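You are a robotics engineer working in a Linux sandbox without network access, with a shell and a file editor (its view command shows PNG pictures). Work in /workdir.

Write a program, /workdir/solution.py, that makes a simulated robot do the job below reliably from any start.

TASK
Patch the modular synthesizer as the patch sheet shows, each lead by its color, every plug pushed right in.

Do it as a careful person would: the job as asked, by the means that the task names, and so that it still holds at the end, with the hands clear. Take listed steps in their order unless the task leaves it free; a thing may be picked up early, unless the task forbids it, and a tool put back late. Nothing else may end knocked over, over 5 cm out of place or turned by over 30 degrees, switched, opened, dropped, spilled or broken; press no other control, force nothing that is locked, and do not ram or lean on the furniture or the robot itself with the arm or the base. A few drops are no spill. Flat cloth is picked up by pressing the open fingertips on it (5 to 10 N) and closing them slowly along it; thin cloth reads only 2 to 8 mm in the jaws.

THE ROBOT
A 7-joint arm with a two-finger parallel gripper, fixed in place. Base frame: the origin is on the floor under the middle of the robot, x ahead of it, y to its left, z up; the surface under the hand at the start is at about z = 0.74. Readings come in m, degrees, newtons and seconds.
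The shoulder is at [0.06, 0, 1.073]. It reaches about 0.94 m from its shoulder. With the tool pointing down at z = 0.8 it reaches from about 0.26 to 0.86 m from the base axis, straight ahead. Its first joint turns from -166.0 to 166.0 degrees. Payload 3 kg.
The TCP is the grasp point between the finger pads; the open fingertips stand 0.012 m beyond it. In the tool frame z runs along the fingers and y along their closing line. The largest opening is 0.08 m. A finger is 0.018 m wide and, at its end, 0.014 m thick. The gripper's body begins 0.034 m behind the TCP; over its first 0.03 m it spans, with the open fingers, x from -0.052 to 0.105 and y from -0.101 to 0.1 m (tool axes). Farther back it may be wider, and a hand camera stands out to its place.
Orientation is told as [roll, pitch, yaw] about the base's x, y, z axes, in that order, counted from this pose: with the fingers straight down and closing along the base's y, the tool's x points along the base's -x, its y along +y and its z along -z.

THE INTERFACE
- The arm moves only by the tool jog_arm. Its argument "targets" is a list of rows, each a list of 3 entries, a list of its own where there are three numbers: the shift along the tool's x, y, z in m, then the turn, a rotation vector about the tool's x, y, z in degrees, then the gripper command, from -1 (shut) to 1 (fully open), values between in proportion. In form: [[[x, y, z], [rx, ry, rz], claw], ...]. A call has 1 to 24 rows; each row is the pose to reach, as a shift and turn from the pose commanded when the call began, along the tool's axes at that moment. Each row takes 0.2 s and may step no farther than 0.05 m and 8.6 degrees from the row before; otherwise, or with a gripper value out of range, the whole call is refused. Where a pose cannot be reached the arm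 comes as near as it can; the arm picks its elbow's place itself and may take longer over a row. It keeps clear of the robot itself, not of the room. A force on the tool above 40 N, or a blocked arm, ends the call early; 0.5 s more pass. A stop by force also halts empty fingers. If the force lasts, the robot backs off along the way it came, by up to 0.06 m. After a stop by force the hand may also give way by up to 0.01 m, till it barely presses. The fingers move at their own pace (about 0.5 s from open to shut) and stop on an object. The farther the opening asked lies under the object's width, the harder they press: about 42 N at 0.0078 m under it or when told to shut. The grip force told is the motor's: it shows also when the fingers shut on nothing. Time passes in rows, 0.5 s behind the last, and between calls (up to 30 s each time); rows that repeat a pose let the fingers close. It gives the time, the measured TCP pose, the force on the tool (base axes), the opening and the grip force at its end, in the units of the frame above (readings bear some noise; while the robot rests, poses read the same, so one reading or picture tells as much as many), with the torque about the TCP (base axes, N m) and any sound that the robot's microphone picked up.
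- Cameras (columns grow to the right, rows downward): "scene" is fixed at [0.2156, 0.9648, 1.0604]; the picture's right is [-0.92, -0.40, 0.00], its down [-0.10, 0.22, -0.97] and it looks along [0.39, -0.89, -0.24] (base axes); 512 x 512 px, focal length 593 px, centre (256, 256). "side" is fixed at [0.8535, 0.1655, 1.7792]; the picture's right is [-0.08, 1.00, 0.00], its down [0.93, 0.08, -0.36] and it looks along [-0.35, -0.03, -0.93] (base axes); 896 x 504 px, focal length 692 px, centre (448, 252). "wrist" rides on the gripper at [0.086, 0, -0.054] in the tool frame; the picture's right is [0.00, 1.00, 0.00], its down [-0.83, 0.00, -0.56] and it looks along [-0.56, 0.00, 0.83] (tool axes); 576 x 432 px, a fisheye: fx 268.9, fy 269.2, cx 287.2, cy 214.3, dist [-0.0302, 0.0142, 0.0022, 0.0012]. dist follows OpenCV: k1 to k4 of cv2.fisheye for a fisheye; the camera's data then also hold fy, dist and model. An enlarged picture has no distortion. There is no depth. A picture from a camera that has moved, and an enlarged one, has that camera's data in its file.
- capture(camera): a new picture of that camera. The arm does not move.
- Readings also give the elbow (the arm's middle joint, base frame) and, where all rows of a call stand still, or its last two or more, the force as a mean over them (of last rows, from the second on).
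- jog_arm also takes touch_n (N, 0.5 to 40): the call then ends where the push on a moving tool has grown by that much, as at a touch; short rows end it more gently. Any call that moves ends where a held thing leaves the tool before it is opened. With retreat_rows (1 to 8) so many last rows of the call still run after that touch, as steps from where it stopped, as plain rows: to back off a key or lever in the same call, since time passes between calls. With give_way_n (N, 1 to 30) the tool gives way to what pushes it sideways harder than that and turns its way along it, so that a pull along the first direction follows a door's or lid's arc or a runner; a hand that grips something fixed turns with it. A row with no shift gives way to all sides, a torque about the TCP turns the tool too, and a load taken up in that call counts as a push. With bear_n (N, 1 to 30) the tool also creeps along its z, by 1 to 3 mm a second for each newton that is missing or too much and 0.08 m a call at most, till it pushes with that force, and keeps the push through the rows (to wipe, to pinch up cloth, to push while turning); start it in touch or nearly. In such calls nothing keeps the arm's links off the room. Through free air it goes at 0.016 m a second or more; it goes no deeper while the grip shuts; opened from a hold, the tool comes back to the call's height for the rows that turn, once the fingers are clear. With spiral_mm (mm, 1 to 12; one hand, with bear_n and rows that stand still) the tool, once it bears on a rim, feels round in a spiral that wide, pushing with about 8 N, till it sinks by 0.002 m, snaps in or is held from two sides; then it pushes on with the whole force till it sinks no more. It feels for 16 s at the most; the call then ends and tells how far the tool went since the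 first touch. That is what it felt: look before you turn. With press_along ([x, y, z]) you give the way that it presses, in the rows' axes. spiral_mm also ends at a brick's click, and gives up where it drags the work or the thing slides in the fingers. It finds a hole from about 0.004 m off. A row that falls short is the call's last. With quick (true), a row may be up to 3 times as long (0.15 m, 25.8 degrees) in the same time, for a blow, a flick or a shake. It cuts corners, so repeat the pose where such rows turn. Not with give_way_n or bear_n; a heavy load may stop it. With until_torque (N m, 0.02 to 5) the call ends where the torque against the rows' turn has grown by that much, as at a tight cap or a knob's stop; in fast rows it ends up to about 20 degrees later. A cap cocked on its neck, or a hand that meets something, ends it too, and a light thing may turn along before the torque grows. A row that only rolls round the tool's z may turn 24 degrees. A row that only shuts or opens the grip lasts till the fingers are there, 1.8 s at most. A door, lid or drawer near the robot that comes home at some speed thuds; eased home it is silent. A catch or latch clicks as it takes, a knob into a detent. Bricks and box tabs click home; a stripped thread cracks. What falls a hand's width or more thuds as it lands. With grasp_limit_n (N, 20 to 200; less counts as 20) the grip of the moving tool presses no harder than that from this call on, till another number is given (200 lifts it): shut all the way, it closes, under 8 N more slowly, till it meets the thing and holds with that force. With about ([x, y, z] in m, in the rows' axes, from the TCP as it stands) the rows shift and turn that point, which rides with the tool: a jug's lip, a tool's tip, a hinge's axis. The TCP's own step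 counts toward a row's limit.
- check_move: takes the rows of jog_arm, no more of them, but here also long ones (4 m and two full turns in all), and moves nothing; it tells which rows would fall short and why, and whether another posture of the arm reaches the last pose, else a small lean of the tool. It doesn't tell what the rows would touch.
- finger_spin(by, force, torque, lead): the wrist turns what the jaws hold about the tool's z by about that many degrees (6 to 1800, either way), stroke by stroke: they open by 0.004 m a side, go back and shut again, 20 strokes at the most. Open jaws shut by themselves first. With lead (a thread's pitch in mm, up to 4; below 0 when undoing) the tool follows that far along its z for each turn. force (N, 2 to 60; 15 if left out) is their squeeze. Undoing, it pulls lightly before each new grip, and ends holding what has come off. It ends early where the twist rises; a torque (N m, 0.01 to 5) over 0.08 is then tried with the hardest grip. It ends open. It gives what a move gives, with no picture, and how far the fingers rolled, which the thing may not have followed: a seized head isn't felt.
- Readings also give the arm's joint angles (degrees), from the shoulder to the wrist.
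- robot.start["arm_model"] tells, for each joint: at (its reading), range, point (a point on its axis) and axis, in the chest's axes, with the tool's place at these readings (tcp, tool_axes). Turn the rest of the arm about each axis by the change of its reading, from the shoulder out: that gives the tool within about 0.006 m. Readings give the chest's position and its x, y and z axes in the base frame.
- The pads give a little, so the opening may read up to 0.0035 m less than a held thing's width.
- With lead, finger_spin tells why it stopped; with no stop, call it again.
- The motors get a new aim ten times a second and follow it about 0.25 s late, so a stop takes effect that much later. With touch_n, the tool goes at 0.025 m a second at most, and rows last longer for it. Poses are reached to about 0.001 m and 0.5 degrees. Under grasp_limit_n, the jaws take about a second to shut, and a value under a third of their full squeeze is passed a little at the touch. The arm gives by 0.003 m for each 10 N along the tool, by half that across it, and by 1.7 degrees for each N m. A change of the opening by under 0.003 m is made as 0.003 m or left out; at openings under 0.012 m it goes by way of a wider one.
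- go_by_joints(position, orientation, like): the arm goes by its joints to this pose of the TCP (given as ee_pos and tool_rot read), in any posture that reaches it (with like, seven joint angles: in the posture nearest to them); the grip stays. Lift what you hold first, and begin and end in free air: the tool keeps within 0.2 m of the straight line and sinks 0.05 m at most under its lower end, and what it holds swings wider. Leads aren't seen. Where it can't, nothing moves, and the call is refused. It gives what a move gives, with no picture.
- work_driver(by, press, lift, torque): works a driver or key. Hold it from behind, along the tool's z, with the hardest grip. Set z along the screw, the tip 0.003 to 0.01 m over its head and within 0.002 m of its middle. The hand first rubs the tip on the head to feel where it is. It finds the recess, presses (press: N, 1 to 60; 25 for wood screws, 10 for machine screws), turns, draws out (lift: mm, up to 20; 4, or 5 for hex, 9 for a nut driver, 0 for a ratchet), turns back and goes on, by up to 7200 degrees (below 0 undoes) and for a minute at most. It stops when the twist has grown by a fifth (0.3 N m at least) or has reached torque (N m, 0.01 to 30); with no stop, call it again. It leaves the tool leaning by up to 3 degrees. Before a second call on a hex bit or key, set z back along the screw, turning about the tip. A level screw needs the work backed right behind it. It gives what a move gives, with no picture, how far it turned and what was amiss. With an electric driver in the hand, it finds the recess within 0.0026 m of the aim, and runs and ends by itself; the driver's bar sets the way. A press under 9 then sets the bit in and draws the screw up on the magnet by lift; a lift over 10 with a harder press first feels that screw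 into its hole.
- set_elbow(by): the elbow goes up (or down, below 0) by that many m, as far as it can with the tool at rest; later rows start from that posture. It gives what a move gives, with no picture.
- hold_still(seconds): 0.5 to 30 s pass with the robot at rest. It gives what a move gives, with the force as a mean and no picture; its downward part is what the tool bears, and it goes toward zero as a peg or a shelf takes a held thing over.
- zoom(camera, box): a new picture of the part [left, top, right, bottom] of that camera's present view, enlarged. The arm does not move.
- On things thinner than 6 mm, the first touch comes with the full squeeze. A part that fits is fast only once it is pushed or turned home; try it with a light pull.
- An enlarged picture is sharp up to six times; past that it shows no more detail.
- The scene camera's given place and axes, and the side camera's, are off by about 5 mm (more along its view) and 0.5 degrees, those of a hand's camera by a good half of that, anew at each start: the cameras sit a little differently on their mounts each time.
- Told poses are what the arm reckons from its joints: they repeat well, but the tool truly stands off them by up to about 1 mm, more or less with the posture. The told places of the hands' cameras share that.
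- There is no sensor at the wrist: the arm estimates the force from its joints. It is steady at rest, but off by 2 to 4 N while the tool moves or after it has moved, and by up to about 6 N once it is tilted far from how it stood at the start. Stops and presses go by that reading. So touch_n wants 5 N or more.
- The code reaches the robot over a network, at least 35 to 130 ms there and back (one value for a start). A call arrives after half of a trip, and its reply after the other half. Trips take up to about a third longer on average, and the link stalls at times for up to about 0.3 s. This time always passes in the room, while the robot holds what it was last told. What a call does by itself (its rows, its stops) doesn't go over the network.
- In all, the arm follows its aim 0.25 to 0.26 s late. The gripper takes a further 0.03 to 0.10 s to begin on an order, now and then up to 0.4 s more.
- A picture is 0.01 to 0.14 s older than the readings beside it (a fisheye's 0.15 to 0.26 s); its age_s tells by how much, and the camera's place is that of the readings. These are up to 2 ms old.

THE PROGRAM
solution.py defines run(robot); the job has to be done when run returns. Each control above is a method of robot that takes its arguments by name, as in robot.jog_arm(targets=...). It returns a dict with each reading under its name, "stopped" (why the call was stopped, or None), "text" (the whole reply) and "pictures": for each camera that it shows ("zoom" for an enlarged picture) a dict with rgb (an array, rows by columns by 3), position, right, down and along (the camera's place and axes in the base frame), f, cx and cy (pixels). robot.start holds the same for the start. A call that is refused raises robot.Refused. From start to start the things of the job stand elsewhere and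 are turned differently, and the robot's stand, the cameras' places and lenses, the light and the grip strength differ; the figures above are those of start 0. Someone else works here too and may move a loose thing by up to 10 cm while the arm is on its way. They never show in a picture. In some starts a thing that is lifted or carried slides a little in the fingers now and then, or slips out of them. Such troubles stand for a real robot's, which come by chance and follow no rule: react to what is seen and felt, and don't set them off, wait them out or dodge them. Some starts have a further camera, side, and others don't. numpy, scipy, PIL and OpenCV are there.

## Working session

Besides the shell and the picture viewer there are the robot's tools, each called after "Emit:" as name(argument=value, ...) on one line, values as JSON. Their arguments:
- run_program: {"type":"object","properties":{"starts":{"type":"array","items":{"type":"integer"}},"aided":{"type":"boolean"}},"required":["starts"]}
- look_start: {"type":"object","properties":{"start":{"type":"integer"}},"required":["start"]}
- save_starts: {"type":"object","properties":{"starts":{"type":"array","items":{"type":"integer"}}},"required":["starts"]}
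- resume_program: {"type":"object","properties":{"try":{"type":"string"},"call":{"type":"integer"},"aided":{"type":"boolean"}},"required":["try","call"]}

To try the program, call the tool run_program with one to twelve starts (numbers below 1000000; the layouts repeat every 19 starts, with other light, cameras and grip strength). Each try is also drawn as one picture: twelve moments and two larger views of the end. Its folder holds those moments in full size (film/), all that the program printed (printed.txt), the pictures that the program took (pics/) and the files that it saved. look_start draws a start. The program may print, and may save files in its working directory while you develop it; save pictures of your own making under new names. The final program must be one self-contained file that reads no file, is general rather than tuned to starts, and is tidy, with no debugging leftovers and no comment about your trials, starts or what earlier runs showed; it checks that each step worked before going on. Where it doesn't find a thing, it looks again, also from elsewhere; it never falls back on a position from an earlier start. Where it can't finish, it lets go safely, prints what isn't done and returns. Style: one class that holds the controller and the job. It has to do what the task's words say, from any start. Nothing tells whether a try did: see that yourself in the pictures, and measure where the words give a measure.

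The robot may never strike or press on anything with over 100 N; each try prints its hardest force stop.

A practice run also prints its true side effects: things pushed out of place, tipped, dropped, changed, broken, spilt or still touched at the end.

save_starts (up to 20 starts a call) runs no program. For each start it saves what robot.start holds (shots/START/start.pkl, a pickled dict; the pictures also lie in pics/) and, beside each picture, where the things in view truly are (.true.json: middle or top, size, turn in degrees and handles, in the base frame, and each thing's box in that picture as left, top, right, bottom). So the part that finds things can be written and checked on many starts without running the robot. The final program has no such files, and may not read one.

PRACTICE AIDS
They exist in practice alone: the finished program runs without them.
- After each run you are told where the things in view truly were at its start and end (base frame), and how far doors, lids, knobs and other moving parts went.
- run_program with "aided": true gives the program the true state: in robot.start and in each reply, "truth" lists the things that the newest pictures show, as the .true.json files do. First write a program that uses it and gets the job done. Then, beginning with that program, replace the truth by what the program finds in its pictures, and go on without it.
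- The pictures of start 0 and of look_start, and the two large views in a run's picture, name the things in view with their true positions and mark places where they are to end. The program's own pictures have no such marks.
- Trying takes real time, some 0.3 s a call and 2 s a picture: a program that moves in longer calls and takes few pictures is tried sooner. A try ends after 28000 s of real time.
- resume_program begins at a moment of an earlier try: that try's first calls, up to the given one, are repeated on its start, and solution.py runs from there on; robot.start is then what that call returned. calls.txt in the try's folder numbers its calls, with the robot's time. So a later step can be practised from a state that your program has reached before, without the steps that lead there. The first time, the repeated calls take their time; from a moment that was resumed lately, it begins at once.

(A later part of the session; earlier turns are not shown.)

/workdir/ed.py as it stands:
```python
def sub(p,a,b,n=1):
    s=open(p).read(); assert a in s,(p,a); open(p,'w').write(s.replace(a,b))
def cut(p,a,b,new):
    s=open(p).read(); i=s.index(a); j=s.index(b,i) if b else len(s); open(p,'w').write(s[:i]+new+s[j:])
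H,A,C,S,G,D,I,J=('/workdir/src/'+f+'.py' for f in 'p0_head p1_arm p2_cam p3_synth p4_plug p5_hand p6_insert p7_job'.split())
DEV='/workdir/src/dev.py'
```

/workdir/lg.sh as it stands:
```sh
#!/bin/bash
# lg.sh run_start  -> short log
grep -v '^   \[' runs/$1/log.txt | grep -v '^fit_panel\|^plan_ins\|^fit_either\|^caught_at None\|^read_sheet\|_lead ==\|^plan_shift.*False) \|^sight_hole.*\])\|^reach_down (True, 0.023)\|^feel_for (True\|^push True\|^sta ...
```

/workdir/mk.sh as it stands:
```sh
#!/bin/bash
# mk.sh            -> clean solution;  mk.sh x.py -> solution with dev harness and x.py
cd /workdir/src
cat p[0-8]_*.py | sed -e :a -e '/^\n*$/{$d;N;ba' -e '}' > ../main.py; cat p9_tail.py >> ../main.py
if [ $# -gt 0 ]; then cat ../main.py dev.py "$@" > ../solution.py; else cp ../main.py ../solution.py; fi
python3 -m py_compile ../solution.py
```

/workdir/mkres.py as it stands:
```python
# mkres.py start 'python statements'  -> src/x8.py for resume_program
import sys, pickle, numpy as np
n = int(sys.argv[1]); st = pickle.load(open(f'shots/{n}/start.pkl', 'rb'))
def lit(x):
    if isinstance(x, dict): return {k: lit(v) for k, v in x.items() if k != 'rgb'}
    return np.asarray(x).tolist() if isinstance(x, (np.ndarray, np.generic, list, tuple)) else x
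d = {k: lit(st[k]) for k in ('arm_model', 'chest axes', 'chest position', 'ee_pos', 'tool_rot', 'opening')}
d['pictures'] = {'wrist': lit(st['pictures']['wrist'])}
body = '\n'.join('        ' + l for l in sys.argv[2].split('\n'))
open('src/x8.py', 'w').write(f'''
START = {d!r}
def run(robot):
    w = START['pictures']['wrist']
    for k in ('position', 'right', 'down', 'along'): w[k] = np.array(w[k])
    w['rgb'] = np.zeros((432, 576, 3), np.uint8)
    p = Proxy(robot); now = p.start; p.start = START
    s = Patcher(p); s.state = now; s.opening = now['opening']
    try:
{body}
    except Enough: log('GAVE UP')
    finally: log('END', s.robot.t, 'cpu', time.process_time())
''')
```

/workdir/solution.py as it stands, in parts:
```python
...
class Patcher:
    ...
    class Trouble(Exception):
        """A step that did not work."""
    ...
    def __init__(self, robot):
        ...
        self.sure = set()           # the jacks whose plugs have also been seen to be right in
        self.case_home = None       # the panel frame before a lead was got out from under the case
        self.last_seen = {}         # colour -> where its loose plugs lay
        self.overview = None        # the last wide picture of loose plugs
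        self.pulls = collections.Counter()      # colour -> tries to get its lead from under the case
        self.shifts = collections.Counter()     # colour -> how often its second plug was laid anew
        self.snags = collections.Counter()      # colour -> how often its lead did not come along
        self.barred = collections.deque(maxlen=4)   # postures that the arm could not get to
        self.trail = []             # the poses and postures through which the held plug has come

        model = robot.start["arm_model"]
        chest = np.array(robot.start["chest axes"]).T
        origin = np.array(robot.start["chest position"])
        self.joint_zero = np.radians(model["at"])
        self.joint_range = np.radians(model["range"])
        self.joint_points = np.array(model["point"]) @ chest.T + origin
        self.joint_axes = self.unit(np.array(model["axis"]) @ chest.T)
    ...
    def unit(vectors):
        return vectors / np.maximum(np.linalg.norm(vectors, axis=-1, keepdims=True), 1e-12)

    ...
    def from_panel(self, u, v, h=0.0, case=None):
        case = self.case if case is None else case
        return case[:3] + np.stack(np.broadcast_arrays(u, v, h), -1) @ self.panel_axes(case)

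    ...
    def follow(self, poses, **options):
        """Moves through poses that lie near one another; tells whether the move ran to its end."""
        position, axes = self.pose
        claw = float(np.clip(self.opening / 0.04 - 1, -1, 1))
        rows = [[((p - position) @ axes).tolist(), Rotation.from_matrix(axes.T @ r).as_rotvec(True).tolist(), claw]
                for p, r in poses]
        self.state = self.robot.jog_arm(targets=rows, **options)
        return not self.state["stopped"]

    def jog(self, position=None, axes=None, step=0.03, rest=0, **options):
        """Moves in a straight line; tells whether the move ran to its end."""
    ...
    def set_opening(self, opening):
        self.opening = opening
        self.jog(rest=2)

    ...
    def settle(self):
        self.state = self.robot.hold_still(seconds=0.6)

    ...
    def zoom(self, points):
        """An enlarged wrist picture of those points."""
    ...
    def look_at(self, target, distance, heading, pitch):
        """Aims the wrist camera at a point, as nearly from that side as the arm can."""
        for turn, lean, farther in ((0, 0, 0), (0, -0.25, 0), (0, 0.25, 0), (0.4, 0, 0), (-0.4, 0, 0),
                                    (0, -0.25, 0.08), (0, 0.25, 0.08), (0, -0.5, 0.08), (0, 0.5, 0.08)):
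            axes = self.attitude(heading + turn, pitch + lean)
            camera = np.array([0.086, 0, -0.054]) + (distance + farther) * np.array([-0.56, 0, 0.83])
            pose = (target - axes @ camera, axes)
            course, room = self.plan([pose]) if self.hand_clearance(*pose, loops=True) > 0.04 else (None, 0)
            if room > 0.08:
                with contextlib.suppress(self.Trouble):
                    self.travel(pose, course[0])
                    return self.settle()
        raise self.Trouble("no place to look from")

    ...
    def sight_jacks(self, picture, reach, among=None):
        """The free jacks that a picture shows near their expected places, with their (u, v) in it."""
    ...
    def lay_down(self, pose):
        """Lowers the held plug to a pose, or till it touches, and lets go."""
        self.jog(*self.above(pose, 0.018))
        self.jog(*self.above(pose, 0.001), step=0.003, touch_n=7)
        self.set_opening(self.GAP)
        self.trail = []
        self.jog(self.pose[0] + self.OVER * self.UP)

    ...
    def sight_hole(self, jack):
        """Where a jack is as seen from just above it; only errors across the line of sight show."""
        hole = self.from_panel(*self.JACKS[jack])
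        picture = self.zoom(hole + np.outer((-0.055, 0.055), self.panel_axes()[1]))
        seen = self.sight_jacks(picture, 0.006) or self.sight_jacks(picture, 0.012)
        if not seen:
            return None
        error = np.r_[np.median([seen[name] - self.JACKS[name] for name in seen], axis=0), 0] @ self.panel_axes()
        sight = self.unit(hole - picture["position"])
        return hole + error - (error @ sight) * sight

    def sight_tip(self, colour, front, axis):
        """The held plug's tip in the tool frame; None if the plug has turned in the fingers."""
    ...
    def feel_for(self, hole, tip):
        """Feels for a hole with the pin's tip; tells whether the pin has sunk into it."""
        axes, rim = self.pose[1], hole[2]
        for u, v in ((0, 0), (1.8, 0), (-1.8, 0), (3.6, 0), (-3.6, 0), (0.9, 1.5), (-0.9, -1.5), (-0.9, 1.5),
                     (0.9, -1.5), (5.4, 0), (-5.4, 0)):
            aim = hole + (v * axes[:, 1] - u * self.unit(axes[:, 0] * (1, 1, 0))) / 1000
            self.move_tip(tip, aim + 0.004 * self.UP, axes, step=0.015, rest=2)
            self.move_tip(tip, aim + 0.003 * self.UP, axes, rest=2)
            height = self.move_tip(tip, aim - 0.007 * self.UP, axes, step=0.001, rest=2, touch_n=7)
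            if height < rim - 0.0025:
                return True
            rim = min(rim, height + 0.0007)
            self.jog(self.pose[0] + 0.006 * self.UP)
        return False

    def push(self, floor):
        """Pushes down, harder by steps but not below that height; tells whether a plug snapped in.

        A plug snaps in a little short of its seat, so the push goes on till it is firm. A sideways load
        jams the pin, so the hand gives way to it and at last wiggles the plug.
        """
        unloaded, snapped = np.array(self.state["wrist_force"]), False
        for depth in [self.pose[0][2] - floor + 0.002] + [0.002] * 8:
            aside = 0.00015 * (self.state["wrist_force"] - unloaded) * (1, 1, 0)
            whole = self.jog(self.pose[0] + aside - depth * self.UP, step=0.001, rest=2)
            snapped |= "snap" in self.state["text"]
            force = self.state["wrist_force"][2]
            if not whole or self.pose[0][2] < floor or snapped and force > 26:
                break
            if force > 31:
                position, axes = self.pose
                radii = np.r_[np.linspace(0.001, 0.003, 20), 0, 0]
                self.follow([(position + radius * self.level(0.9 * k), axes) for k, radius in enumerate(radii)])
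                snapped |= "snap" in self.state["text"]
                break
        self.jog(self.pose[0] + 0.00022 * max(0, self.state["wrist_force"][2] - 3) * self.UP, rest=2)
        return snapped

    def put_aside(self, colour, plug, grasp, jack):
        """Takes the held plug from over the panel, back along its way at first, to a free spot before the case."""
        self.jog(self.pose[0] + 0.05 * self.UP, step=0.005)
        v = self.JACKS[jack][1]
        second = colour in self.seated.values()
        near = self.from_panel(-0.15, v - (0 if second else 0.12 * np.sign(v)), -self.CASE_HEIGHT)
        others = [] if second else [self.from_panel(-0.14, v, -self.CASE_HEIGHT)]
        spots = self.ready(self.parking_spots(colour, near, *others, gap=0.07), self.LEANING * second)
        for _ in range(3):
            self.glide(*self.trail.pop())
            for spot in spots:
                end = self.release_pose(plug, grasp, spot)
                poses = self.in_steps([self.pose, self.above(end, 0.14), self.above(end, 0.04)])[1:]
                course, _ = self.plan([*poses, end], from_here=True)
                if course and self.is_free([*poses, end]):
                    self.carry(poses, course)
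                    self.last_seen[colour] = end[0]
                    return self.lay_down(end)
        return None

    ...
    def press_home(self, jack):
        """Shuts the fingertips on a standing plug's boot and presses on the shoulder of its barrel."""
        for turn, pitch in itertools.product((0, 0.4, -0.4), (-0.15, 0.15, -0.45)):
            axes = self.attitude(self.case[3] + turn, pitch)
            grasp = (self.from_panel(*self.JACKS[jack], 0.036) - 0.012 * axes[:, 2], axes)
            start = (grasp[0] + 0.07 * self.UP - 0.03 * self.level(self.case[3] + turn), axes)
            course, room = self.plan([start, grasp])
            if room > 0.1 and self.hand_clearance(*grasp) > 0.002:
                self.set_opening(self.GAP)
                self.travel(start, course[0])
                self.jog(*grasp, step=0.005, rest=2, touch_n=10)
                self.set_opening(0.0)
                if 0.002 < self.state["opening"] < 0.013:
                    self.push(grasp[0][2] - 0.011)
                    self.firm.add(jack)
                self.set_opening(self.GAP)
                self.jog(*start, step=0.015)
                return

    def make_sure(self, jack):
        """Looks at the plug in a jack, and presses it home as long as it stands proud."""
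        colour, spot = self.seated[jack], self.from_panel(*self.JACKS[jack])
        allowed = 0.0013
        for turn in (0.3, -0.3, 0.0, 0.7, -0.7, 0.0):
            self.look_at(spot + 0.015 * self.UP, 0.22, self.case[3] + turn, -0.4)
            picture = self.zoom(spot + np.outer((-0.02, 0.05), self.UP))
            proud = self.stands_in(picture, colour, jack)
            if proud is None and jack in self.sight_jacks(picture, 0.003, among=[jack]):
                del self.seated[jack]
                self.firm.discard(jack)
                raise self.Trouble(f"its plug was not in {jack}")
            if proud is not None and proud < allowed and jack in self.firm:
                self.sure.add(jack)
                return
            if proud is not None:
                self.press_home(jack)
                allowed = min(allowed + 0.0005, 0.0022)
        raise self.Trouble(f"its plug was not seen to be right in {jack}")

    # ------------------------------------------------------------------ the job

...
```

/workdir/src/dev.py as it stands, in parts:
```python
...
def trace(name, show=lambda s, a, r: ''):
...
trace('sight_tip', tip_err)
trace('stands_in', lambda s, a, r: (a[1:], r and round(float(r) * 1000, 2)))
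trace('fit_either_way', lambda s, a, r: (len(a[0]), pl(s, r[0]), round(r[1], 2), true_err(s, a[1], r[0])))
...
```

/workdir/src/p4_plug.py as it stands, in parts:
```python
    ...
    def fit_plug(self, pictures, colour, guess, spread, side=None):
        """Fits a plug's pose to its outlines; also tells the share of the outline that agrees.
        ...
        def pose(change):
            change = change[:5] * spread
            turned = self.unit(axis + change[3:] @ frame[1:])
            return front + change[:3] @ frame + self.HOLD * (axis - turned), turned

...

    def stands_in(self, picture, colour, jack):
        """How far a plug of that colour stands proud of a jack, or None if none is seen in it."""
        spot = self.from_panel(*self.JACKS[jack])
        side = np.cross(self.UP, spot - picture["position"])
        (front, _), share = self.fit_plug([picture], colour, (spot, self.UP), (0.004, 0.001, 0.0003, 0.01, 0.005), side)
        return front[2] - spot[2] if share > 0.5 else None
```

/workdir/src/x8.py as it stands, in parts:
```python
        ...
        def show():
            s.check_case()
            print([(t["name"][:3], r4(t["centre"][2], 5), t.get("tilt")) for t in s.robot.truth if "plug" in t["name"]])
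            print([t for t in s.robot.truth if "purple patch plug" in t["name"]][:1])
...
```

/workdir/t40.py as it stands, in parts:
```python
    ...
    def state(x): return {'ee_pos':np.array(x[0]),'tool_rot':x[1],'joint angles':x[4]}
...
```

```bash
cd /workdir; cp -r src src_bak6; cat > e17.py <<'E'
from ed import *
sub(H, '''        self.trail = []             # the poses''', '''        self.snaps = 0              # how many snaps have been heard
        self.trail = []             # the poses''')
sub(A, '''        self.state = self.robot.jog_arm(targets=rows, **options)
''', '''        self.state = self.robot.jog_arm(targets=rows, **options)
        self.snaps += "snap" in self.state["text"]
''')
cut(G, '    def stands_in(', None, '''    def stands_in(self, colour, jack):
        """How far a plug of that colour stands proud of a jack, None if none is seen in it; and the picture."""
        spot = self.from_panel(*self.JACKS[jack])
        picture = self.zoom(spot + np.outer((-0.02, 0.05), self.UP))
        side = np.cross(self.UP, spot - picture["position"])
        (front, _), share = self.fit_plug([picture], colour, (spot, self.UP), (0.004, 0.001, 0.0003, 0.01, 0.005), side)
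        proud = front[2] - spot[2]
        return proud if share > 0.5 and proud > -0.003 else None, picture

''')
sub(I, '''        """Where a jack is as seen from just above it; only errors across the line of sight show."""''',
 '''        """Where a jack is as seen from just above it.

        Only errors across the line of sight show, and level errors are likelier than those in height.
        """''')
sub(I, '''        sight = self.unit(hole - picture["position"])
        return hole + error - (error @ sight) * sight
''', '''        spread = np.array([2.3, 2.3, 1])
        sight = self.unit((hole - picture["position"]) / spread)
        return hole + error - (error / spread @ sight) * sight * spread
''')
sub(I, '''        """Feels for a hole with the pin's tip; tells whether the pin has sunk into it."""''',
 '''        """Feels for a hole with the pin's tip; tells whether the pin has sunk into it.

        The search leans to the back, since the weight of a lead turns its plug's tip toward the front.
        """''')
cut(I, '        for u, v in ((0, 0),', '            aim = hole', '''        for u, v in ((0, 0), (1.8, 0), (3.6, 0), (-1.8, 0), (5.4, 0), (0.9, -1.5), (0.9, 1.5), (-0.9, -1.5),
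                     (-0.9, 1.5), (7.2, 0), (-3.6, 0), (9, 0), (2.7, -1.5), (2.7, 1.5), (4.5, -1.5), (4.5, 1.5)):
''')
cut(I, '    def push(self, floor):', '    def put_aside(', '''    def rock(self, unloaded):
        """Moves the pressing hand to each side in turn till a jammed pin slides on; tells whether it did."""
        (start, axes), snaps = self.pose, self.snaps
        front = self.unit(axes[:, 0] * (1, 1, 0))
        for way in (front, -front, axes[:, 1], -axes[:, 1]):
            for steps in range(1, 6):
                whole = self.jog(self.pose[0] + 0.0015 * way, rest=1)
                if not whole or self.snaps > snaps or self.pose[0][2] < start[2] - 0.0015:
                    return True
                if (unloaded - self.state["wrist_force"]) @ way > 9:
                    break
            self.jog(self.pose[0] - 0.0015 * steps * way, step=0.002, rest=1)
        return False

    def push(self, floor):
        """Pushes down firmly, giving way to sideways loads; tells whether something held the hand above the floor."""
        unloaded, snaps = np.array(self.state["wrist_force"]), self.snaps
        for _ in range(12):
            firm = self.state["wrist_force"][2] > 27
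            if self.pose[0][2] < floor or firm and (self.snaps > snaps or not self.rock(unloaded)):
                break
            force = np.array(self.state["wrist_force"])
            aside = 0.00015 * (force - unloaded) * (1, 1, 0)
            depth = min(0.0003 * (33 - force[2]), self.pose[0][2] - floor + 0.002)
            self.jog(self.pose[0] + aside - depth * self.UP, step=0.001, rest=2)
        held = self.pose[0][2] >= floor
        self.jog(self.pose[0] + 0.00022 * max(0, self.state["wrist_force"][2] - 3) * self.UP, rest=2)
        return held

    def plug_in(self, colour, jack, front, axis):
        """Puts the plug that is held over a jack into it; tells whether it has gone in."""
        self.settle()
        hole, tip, snaps = self.sight_hole(jack), self.sight_tip(colour, front, axis), self.snaps
        if hole is None or tip is None or not self.feel_for(hole, tip):
            return False
        held = self.push((hole - self.pose[1] @ tip)[2] - self.PIN - 0.003)
        if self.snaps > snaps:
            self.firm.add(jack)
        return held or jack in self.firm or self.stands_in(colour, jack)[0] is not None

''')
cut(I, '''        self.settle()
        hole, tip = self.sight_hole(jack)''', '''        self.set_opening(self.GAP)
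        self.seated[jack]''', '''        if not self.plug_in(colour, jack, front, axis):
            self.put_aside(colour, plug, grasp, jack)
            raise self.Trouble("the plug did not find its jack")
''')
sub(I, '''                if 0.002 < self.state["opening"] < 0.013:
                    self.push(grasp[0][2] - 0.011)
                    self.firm.add(jack)
''', '''                if 0.002 < self.state["opening"] < 0.013 and self.push(grasp[0][2] - 0.011):
                    self.firm.add(jack)
''')
cut(I, '    def make_sure(self, jack):', None, '''    def make_sure(self, jack):
        """Looks at the plug in a jack, and presses it home as long as it stands proud."""
        colour, allowed = self.seated[jack], 0.0013
        for turn in (0.3, -0.3, 0.0, 0.7, -0.7, 0.0):
            self.look_at(self.from_panel(*self.JACKS[jack], 0.015), 0.22, self.case[3] + turn, -0.4)
            proud, picture = self.stands_in(colour, jack)
            if proud is None:
                if jack in self.sight_jacks(picture, 0.003, among=[jack]):
                    self.firm.discard(jack)
                    break
            elif proud < allowed and jack in self.firm:
                self.sure.add(jack)
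                return
            else:
                self.press_home(jack)
                allowed = min(allowed + 0.0005, 0.0022)
        if jack not in self.firm:
            del self.seated[jack]
        raise self.Trouble(f"its plug was not seen to be right in {jack}")

''')
sub(DEV, "trace('stands_in', lambda s, a, r: (a[1:], r and round(float(r) * 1000, 2)))", "trace('stands_in', lambda s, a, r: (a, r[0] and round(float(r[0]) * 1000, 2))); trace('rock', lambda s, a, r: r); trace('plug_in', lambda s, a, r: (r, a[1] in s.firm))")
sub('/workdir/lg.sh', "\\|^push True", "\\|^plug_in (True, True\\|^push True")
E
python3 e17.py; tail -c 300 src/p4_plug.py; ./mk.sh; awk 'length > 120 {print FILENAME": "FNR": "length}' solution.py; grep '^fit_panel' runs/036_start41/log.txt | tail -2
python3 mkres.py 3 's.case = np.array([0.409, 0.384, 0.787, 0.948]); s.errors[:] = np.array(ERR) / 1000; s.calibrated = True'
```

```text
lf.UP))
        side = np.cross(self.UP, spot - picture["position"])
        (front, _), share = self.fit_plug([picture], colour, (spot, self.UP), (0.004, 0.001, 0.0003, 0.01, 0.005), side)
        proud = front[2] - spot[2]
        return proud if share > 0.5 and proud > -0.003 else None, picture

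fit_panel (14, [14], [0.4095, 0.3827, 0.787, 0.9476], [0.4, -0.8, 2.0, -2.2, -1.1, -2.7, -0.0, -0.4, 1.1, 0.1, -0.6, 0.1, -0.0]) 
fit_panel (14, [14], [0.4095, 0.3827, 0.787, 0.9476], [0.4, -0.8, 2.0, -2.2, -1.1, -2.7, -0.0, -0.4, 1.1, 0.1, -0.6, 0.1, -0.0]) 
```

```bash
cd /workdir; python3 mkres.py 3 's.case = np.array([0.4095, 0.3827, 0.787, 0.9476]); s.errors[:] = np.array([0.4, -0.8, 2.0, -2.2, -1.1, -2.7, -0.0, -0.4, 1.1, 0.1, -0.6, 0.1, -0.0]) / 1000; s.calibrated = True
s.seated = {"SEQUENCER PITCH": "yellow", "OSCILLATOR PITCH": "yellow", "FILTER OUT": "blue", "AMPLIFIER IN": "blue", "OSCILLATOR RAMP": "red", "FILTER IN": "red", "ENVELOPE GATE": "green", "SEQUENCER GATE": "green", "AMPLIFIER LEVEL": "purple", "ENVELOPE OUT": "purple"}
s.firm = set(s.seated) - {"ENVELOPE OUT"}
s.set_opening(0.08); s.look_at(s.from_panel(-0.03, 0), 0.3, s.case[3], 0.3); a = s.capture(); s.look_at(s.from_panel(-0.03, 0), 0.3, s.case[3], -0.25); s.study_table([a, s.capture()]); s.read_sheet()
s.last_seen["purple"] = s.from_panel(-0.15, -0.019, -0.047)
s.attempt("purple", s.make_sure, "ENVELOPE OUT")
s.patch_lead("purple", ("ENVELOPE OUT", "AMPLIFIER LEVEL"))
print(s.seated.keys(), s.firm)' && ./mk.sh x8.py; sed -n '760,763p' runs/036_start41/calls.txt
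```

```text
760 1042.3 s jog_arm
761 1045.2 s go_by_joints
762 1047.7 s go_by_joints
763 1048.9 s hold_still
```

Emit:
resume_program(try="036_start41", call=761)

```text
start 41: the program ran to its end; ended at 1183 s after 102 calls; force stops 0; side effects: none; picture: runs/038_start41/film.png
truly, at the start (base frame, m): yellow patch lead middle [0.519, 0.175, 0.743]; yellow patch plug middle [0.444, 0.097, 0.746], turned -34.0 degrees; yellow patch plug middle [0.476, 0.075, 0.746], turned -34.0 degrees; green patch lead middle [0.244, 0.665, 0.744]; green patch plug middle [0.135, 0.659, 0.746], turned -78.0 degrees; green patch plug middle [0.145, 0.622, 0.746], turned -75.0 degrees; red patch lead middle [0.698, 0.203, 0.743]; red patch plug middle [0.63, 0.118, 0.746], turned -29.0 degrees; red patch plug middle [0.664, 0.1, 0.746], turned -29.0 degrees; blue patch lead middle [0.222, 0.607, 0.743]; blue patch plug middle [0.152, 0.525, 0.746], turned -32.0 degrees; blue patch plug middle [0.184, 0.504, 0.746], turned -31.0 degrees; purple patch lead middle [0.657, 0.057, 0.743]; purple patch plug middle [0.568, -0.009, 0.746], turned -30.0 degrees; purple patch plug middle [0.601, -0.028, 0.746], turned -30.0 degrees; modular synthesizer middle [0.411, 0.385, 0.77], turned -35.0 degrees
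truly, at the end (base frame, m): yellow patch lead middle [0.332, 0.509, 0.831]; yellow patch plug middle [0.331, 0.439, 0.798], turned -23.0 degrees; yellow patch plug middle [0.27, 0.483, 0.798], turned -34.0 degrees; green patch lead middle [0.362, 0.392, 0.814]; green patch plug middle [0.37, 0.362, 0.798], turned -22.0 degrees; green patch plug middle [0.35, 0.271, 0.754], turned 131.0 degrees; red patch lead middle [0.441, 0.435, 0.837]; red patch plug middle [0.362, 0.416, 0.798], turned -35.0 degrees; red patch plug middle [0.455, 0.35, 0.798], turned 35.0 degrees; blue patch lead middle [0.536, 0.37, 0.834]; blue patch plug middle [0.486, 0.328, 0.798], turned -32.0 degrees; blue patch plug middle [0.517, 0.306, 0.798], turned 52.0 degrees; purple patch lead middle [0.494, 0.322, 0.826]; purple patch plug middle [0.401, 0.34, 0.798], turned -35.0 degrees; purple patch plug middle [0.463, 0.244, 0.758], turned 20.0 degrees; modular synthesizer middle [0.409, 0.383, 0.77], turned -35.0 degrees
purple lead: its plug was not seen to be right in ENVELOPE OUT
dict_keys(['SEQUENCER PITCH', 'OSCILLATOR PITCH', 'FILTER OUT', 'AMPLIFIER IN', 'OSCILLATOR RAMP', 'FILTER IN', 'ENVELOPE GATE', 'SEQUENCER GATE', 'AMPLIFIER LEVEL', 'ENVELOPE OUT']) {'FILTER OUT', 'OSCILLATOR RAMP', 'ENVELOPE OUT', 'AMPLIFIER IN', 'FILTER IN', 'SEQUENCER PITCH', 'SEQUENCER GATE', 'ENVELOPE GATE', 'OSCILLATOR PITCH', 'AMPLIFIER LEVEL'}
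```

```bash
cd /workdir && ./mk.sh x0.py && wc -l solution.py && python -c "import ast;ast.parse(open('solution.py').read())" && cat src/p6_insert.py
```

```text
1714 solution.py
    # ------------------------------------------------------------------ pushing plugs in

    def first_way(self, grasp, lean, jack, side, out):
        """The way for a lead's first plug: it lifts the lead and lands the other plug before the case."""
        height = self.TABLE_Z + self.HANG
        v = np.clip(self.JACKS[jack][1] + 0.03 * side, -0.14, 0.14)
        over = np.r_[self.from_panel(-np.clip(self.from_edge(self.from_panel(0, v)) - 0.08, 0.125, out), v)[:2], height]
        droop = 0.09 * self.panel_axes()[0]     # the free plug hangs this far behind the held one
        points = np.array(self.route(np.r_[grasp[0][:2], height] + droop, over)) - droop
        axes = self.attitude(self.case[3], lean)
        return [self.above(grasp, 0.04), (points[0], grasp[1])] + [(point, axes) for point in points[1:]]

    def second_way(self, grasp, axes, jack, first):
        """The way for a lead's second plug: up and back, so that the loop comes to lie behind the jacks."""
        u, v = self.JACKS[jack]
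        between = (v + self.JACKS[first][1]) / 2
        back = max(b for b in (0.0, 0.03, 0.06) if b == 0 or self.is_free(
            [(self.from_panel(b, between, 0.11), axes)], 0.05))
        return [self.above(grasp, 0.04), self.above(grasp, 0.1), (self.from_panel(u, between, 0.18), axes),
                (self.from_panel(u + back, between, 0.13), axes)]

    def plan_insertion(self, plug, jack, first=None, side=0):
        """A grasp and a way that take a plug to a jack, or None; first is the jack with the other plug."""
        best = (0.06, None)
        for out, turn, lean in itertools.product((0.16,) if first else (0.16, 0.125), (0.0, 0.2, -0.2, 0.45, -0.45),
                                                 (0.66, 0.78, 0.56)):
            grasp = self.grasp_pose(plug, lean)
            tip = (plug[0] - self.PIN * plug[1] - grasp[0]) @ grasp[1]
            axes = self.attitude(self.case[3] + turn, lean - np.pi / 2)
            home = (self.from_panel(*self.JACKS[jack], -self.PIN) - axes @ tip, axes)
            if best[0] > 0.12 or not self.is_free([grasp, home]):
                continue
            way = self.second_way(grasp, axes, jack, first) if first else self.first_way(grasp, lean, jack, side, out)
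            poses = self.in_steps(way + [self.above(home, self.PIN + 0.035)])
            course, room = self.plan([home, *poses[::-1], grasp, self.above(grasp, self.OVER)])
            if room - 0.1 * abs(turn) > best[0] and self.is_free(poses):
                best = (room - 0.1 * abs(turn), (grasp, course[-1], poses, course[-3:0:-1]))
        return best[1]

    def sight_hole(self, jack):
        """Where a jack is as seen from just above it.

        Only errors across the line of sight show, and level errors are likelier than those in height.
        """
        hole = self.from_panel(*self.JACKS[jack])
        picture = self.zoom(hole + np.outer((-0.055, 0.055), self.panel_axes()[1]))
        seen = self.sight_jacks(picture, 0.006) or self.sight_jacks(picture, 0.012)
        if not seen:
            return None
        error = np.r_[np.median([seen[name] - self.JACKS[name] for name in seen], axis=0), 0] @ self.panel_axes()
        spread = np.array([2.3, 2.3, 1])
        sight = self.unit((hole - picture["position"]) / spread)
        return hole + error - (error / spread @ sight) * sight * spread

    def sight_tip(self, colour, front, axis):
        """The held plug's tip in the tool frame; None if the plug has turned in the fingers."""
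        position, axes = self.pose
        held = (position + axes @ front, axes @ axis)
        picture = self.zoom(held[0] + np.outer((-0.022, 0.046), held[1]))
        turned, share = self.fit_plug([picture], colour, held, (0.003, 0.001, 0.001, 0.005, 0.15), axes[:, 1])
        if share > 0.4 and turned[1] @ held[1] < np.cos(0.3):
            return None
        seen, share = self.fit_plug([picture], colour, held, (0.003, 0.001, 0.0001, 0.005, 0.002), axes[:, 1])
        seen = seen if share > 0.3 else held
        return (seen[0] - self.PIN * seen[1] - position) @ axes

    def move_tip(self, tip, point, axes, **options):
        """Moves a point of the tool frame to a place; returns the height at which it ends."""
        self.jog(point - self.pose[1] @ tip, axes, **options)
        return (self.pose[0] + self.pose[1] @ tip)[2]

    def feel_for(self, hole, tip):
        """Feels for a hole with the pin's tip; tells whether the pin has sunk into it.

        The search leans to the back, since the weight of a lead turns its plug's tip toward the front.
        """
        axes, rim = self.pose[1], hole[2]
        for u, v in ((0, 0), (1.8, 0), (3.6, 0), (-1.8, 0), (5.4, 0), (0.9, -1.5), (0.9, 1.5), (-0.9, -1.5),
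                     (-0.9, 1.5), (7.2, 0), (-3.6, 0), (9, 0), (2.7, -1.5), (2.7, 1.5), (4.5, -1.5), (4.5, 1.5)):
            aim = hole + (v * axes[:, 1] - u * self.unit(axes[:, 0] * (1, 1, 0))) / 1000
            self.move_tip(tip, aim + 0.004 * self.UP, axes, step=0.015, rest=2)
            self.move_tip(tip, aim + 0.003 * self.UP, axes, rest=2)
            height = self.move_tip(tip, aim - 0.007 * self.UP, axes, step=0.001, rest=2, touch_n=7)
            if height < rim - 0.0025:
                return True
            rim = min(rim, height + 0.0007)
            self.jog(self.pose[0] + 0.006 * self.UP)
        return False

    def rock(self, unloaded):
        """Moves the pressing hand to each side in turn till a jammed pin slides on; tells whether it did."""
        (start, axes), snaps = self.pose, self.snaps
        front = self.unit(axes[:, 0] * (1, 1, 0))
        for way in (front, -front, axes[:, 1], -axes[:, 1]):
            for steps in range(1, 6):
                whole = self.jog(self.pose[0] + 0.0015 * way, rest=1)
                if not whole or self.snaps > snaps or self.pose[0][2] < start[2] - 0.0015:
                    return True
                if (unloaded - self.state["wrist_force"]) @ way > 9:
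                    break
            self.jog(self.pose[0] - 0.0015 * steps * way, step=0.002, rest=1)
        return False

    def push(self, floor):
        """Pushes down firmly, giving way to sideways loads; tells whether something held the hand above the floor."""
        unloaded, snaps = np.array(self.state["wrist_force"]), self.snaps
        for _ in range(12):
            firm = self.state["wrist_force"][2] > 27
            if self.pose[0][2] < floor or firm and (self.snaps > snaps or not self.rock(unloaded)):
                break
            force = np.array(self.state["wrist_force"])
            aside = 0.00015 * (force - unloaded) * (1, 1, 0)
            depth = min(0.0003 * (33 - force[2]), self.pose[0][2] - floor + 0.002)
            self.jog(self.pose[0] + aside - depth * self.UP, step=0.001, rest=2)
        held = self.pose[0][2] >= floor
        self.jog(self.pose[0] + 0.00022 * max(0, self.state["wrist_force"][2] - 3) * self.UP, rest=2)
        return held

    def plug_in(self, colour, jack, front, axis):
        """Puts the plug that is held over a jack into it; tells whether it has gone in."""
        self.settle()
        hole, tip, snaps = self.sight_hole(jack), self.sight_tip(colour, front, axis), self.snaps
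        if hole is None or tip is None or not self.feel_for(hole, tip):
            return False
        held = self.push((hole - self.pose[1] @ tip)[2] - self.PIN - 0.003)
        if self.snaps > snaps:
            self.firm.add(jack)
        return held or jack in self.firm or self.stands_in(colour, jack)[0] is not None

    def put_aside(self, colour, plug, grasp, jack):
        """Takes the held plug from over the panel, back along its way at first, to a free spot before the case."""
        self.jog(self.pose[0] + 0.05 * self.UP, step=0.005)
        v = self.JACKS[jack][1]
        second = colour in self.seated.values()
        near = self.from_panel(-0.15, v - (0 if second else 0.12 * np.sign(v)), -self.CASE_HEIGHT)
        others = [] if second else [self.from_panel(-0.14, v, -self.CASE_HEIGHT)]
        spots = self.ready(self.parking_spots(colour, near, *others, gap=0.07), self.LEANING * second)
        for _ in range(3):
            self.glide(*self.trail.pop())
            for spot in spots:
                end = self.release_pose(plug, grasp, spot)
                poses = self.in_steps([self.pose, self.above(end, 0.14), self.above(end, 0.04)])[1:]
                course, _ = self.plan([*poses, end], from_here=True)
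                if course and self.is_free([*poses, end]):
                    self.carry(poses, course)
                    self.last_seen[colour] = end[0]
                    return self.lay_down(end)
        return None

    def insert(self, colour, plug, jack, way):
        """Takes a lying plug and pushes it into a jack."""
        grasp, joints, poses, course = way
        rising = sum(np.allclose(pose[0][:2], grasp[0][:2]) for pose in poses)
        plug = self.take(colour, plug, grasp, joints)
        if self.state["opening"] > 0.0125:
            raise self.Trouble("the fingers got more than the plug")
        grasp = position, axes = self.pose
        front, axis = (plug[0] - position) @ axes * (1, 0, 1), self.unit(plug[1] @ axes * (1, 0, 1))
        self.jog(position + 0.04 * self.UP)
        self.carry(poses[1:rising], course[1:rising], most=6.5)
        self.carry(poses[rising:], course[rising:])
        if not self.plug_in(colour, jack, front, axis):
            self.put_aside(colour, plug, grasp, jack)
            raise self.Trouble("the plug did not find its jack")
        self.set_opening(self.GAP)
        self.seated[jack], self.trail = colour, []
        self.last_seen[colour] = self.from_panel(-0.15, self.JACKS[jack][1], -self.CASE_HEIGHT)
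        position, axes = self.pose
        self.jog(position - 0.04 * axes[:, 2], step=0.01)
        self.jog(position - 0.045 * axes[:, 2] + 0.08 * self.UP)
        if jack not in self.firm:
            self.make_sure(jack)

    def press_home(self, jack):
        """Shuts the fingertips on a standing plug's boot and presses on the shoulder of its barrel."""
        for turn, pitch in itertools.product((0, 0.4, -0.4), (-0.15, 0.15, -0.45)):
            axes = self.attitude(self.case[3] + turn, pitch)
            grasp = (self.from_panel(*self.JACKS[jack], 0.036) - 0.012 * axes[:, 2], axes)
            start = (grasp[0] + 0.07 * self.UP - 0.03 * self.level(self.case[3] + turn), axes)
            course, room = self.plan([start, grasp])
            if room > 0.1 and self.hand_clearance(*grasp) > 0.002:
                self.set_opening(self.GAP)
                self.travel(start, course[0])
                self.jog(*grasp, step=0.005, rest=2, touch_n=10)
                self.set_opening(0.0)
                if 0.002 < self.state["opening"] < 0.013 and self.push(grasp[0][2] - 0.011):
                    self.firm.add(jack)
                self.set_opening(self.GAP)
                self.jog(*start, step=0.015)
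                return

    def make_sure(self, jack):
        """Looks at the plug in a jack, and presses it home as long as it stands proud."""
        colour, allowed = self.seated[jack], 0.0013
        for turn in (0.3, -0.3, 0.0, 0.7, -0.7, 0.0):
            self.look_at(self.from_panel(*self.JACKS[jack], 0.015), 0.22, self.case[3] + turn, -0.4)
            proud, picture = self.stands_in(colour, jack)
            if proud is None:
                if jack in self.sight_jacks(picture, 0.003, among=[jack]):
                    self.firm.discard(jack)
                    break
            elif proud < allowed and jack in self.firm:
                self.sure.add(jack)
                return
            else:
                self.press_home(jack)
                allowed = min(allowed + 0.0005, 0.0022)
        if jack not in self.firm:
            del self.seated[jack]
        raise self.Trouble(f"its plug was not seen to be right in {jack}")
```

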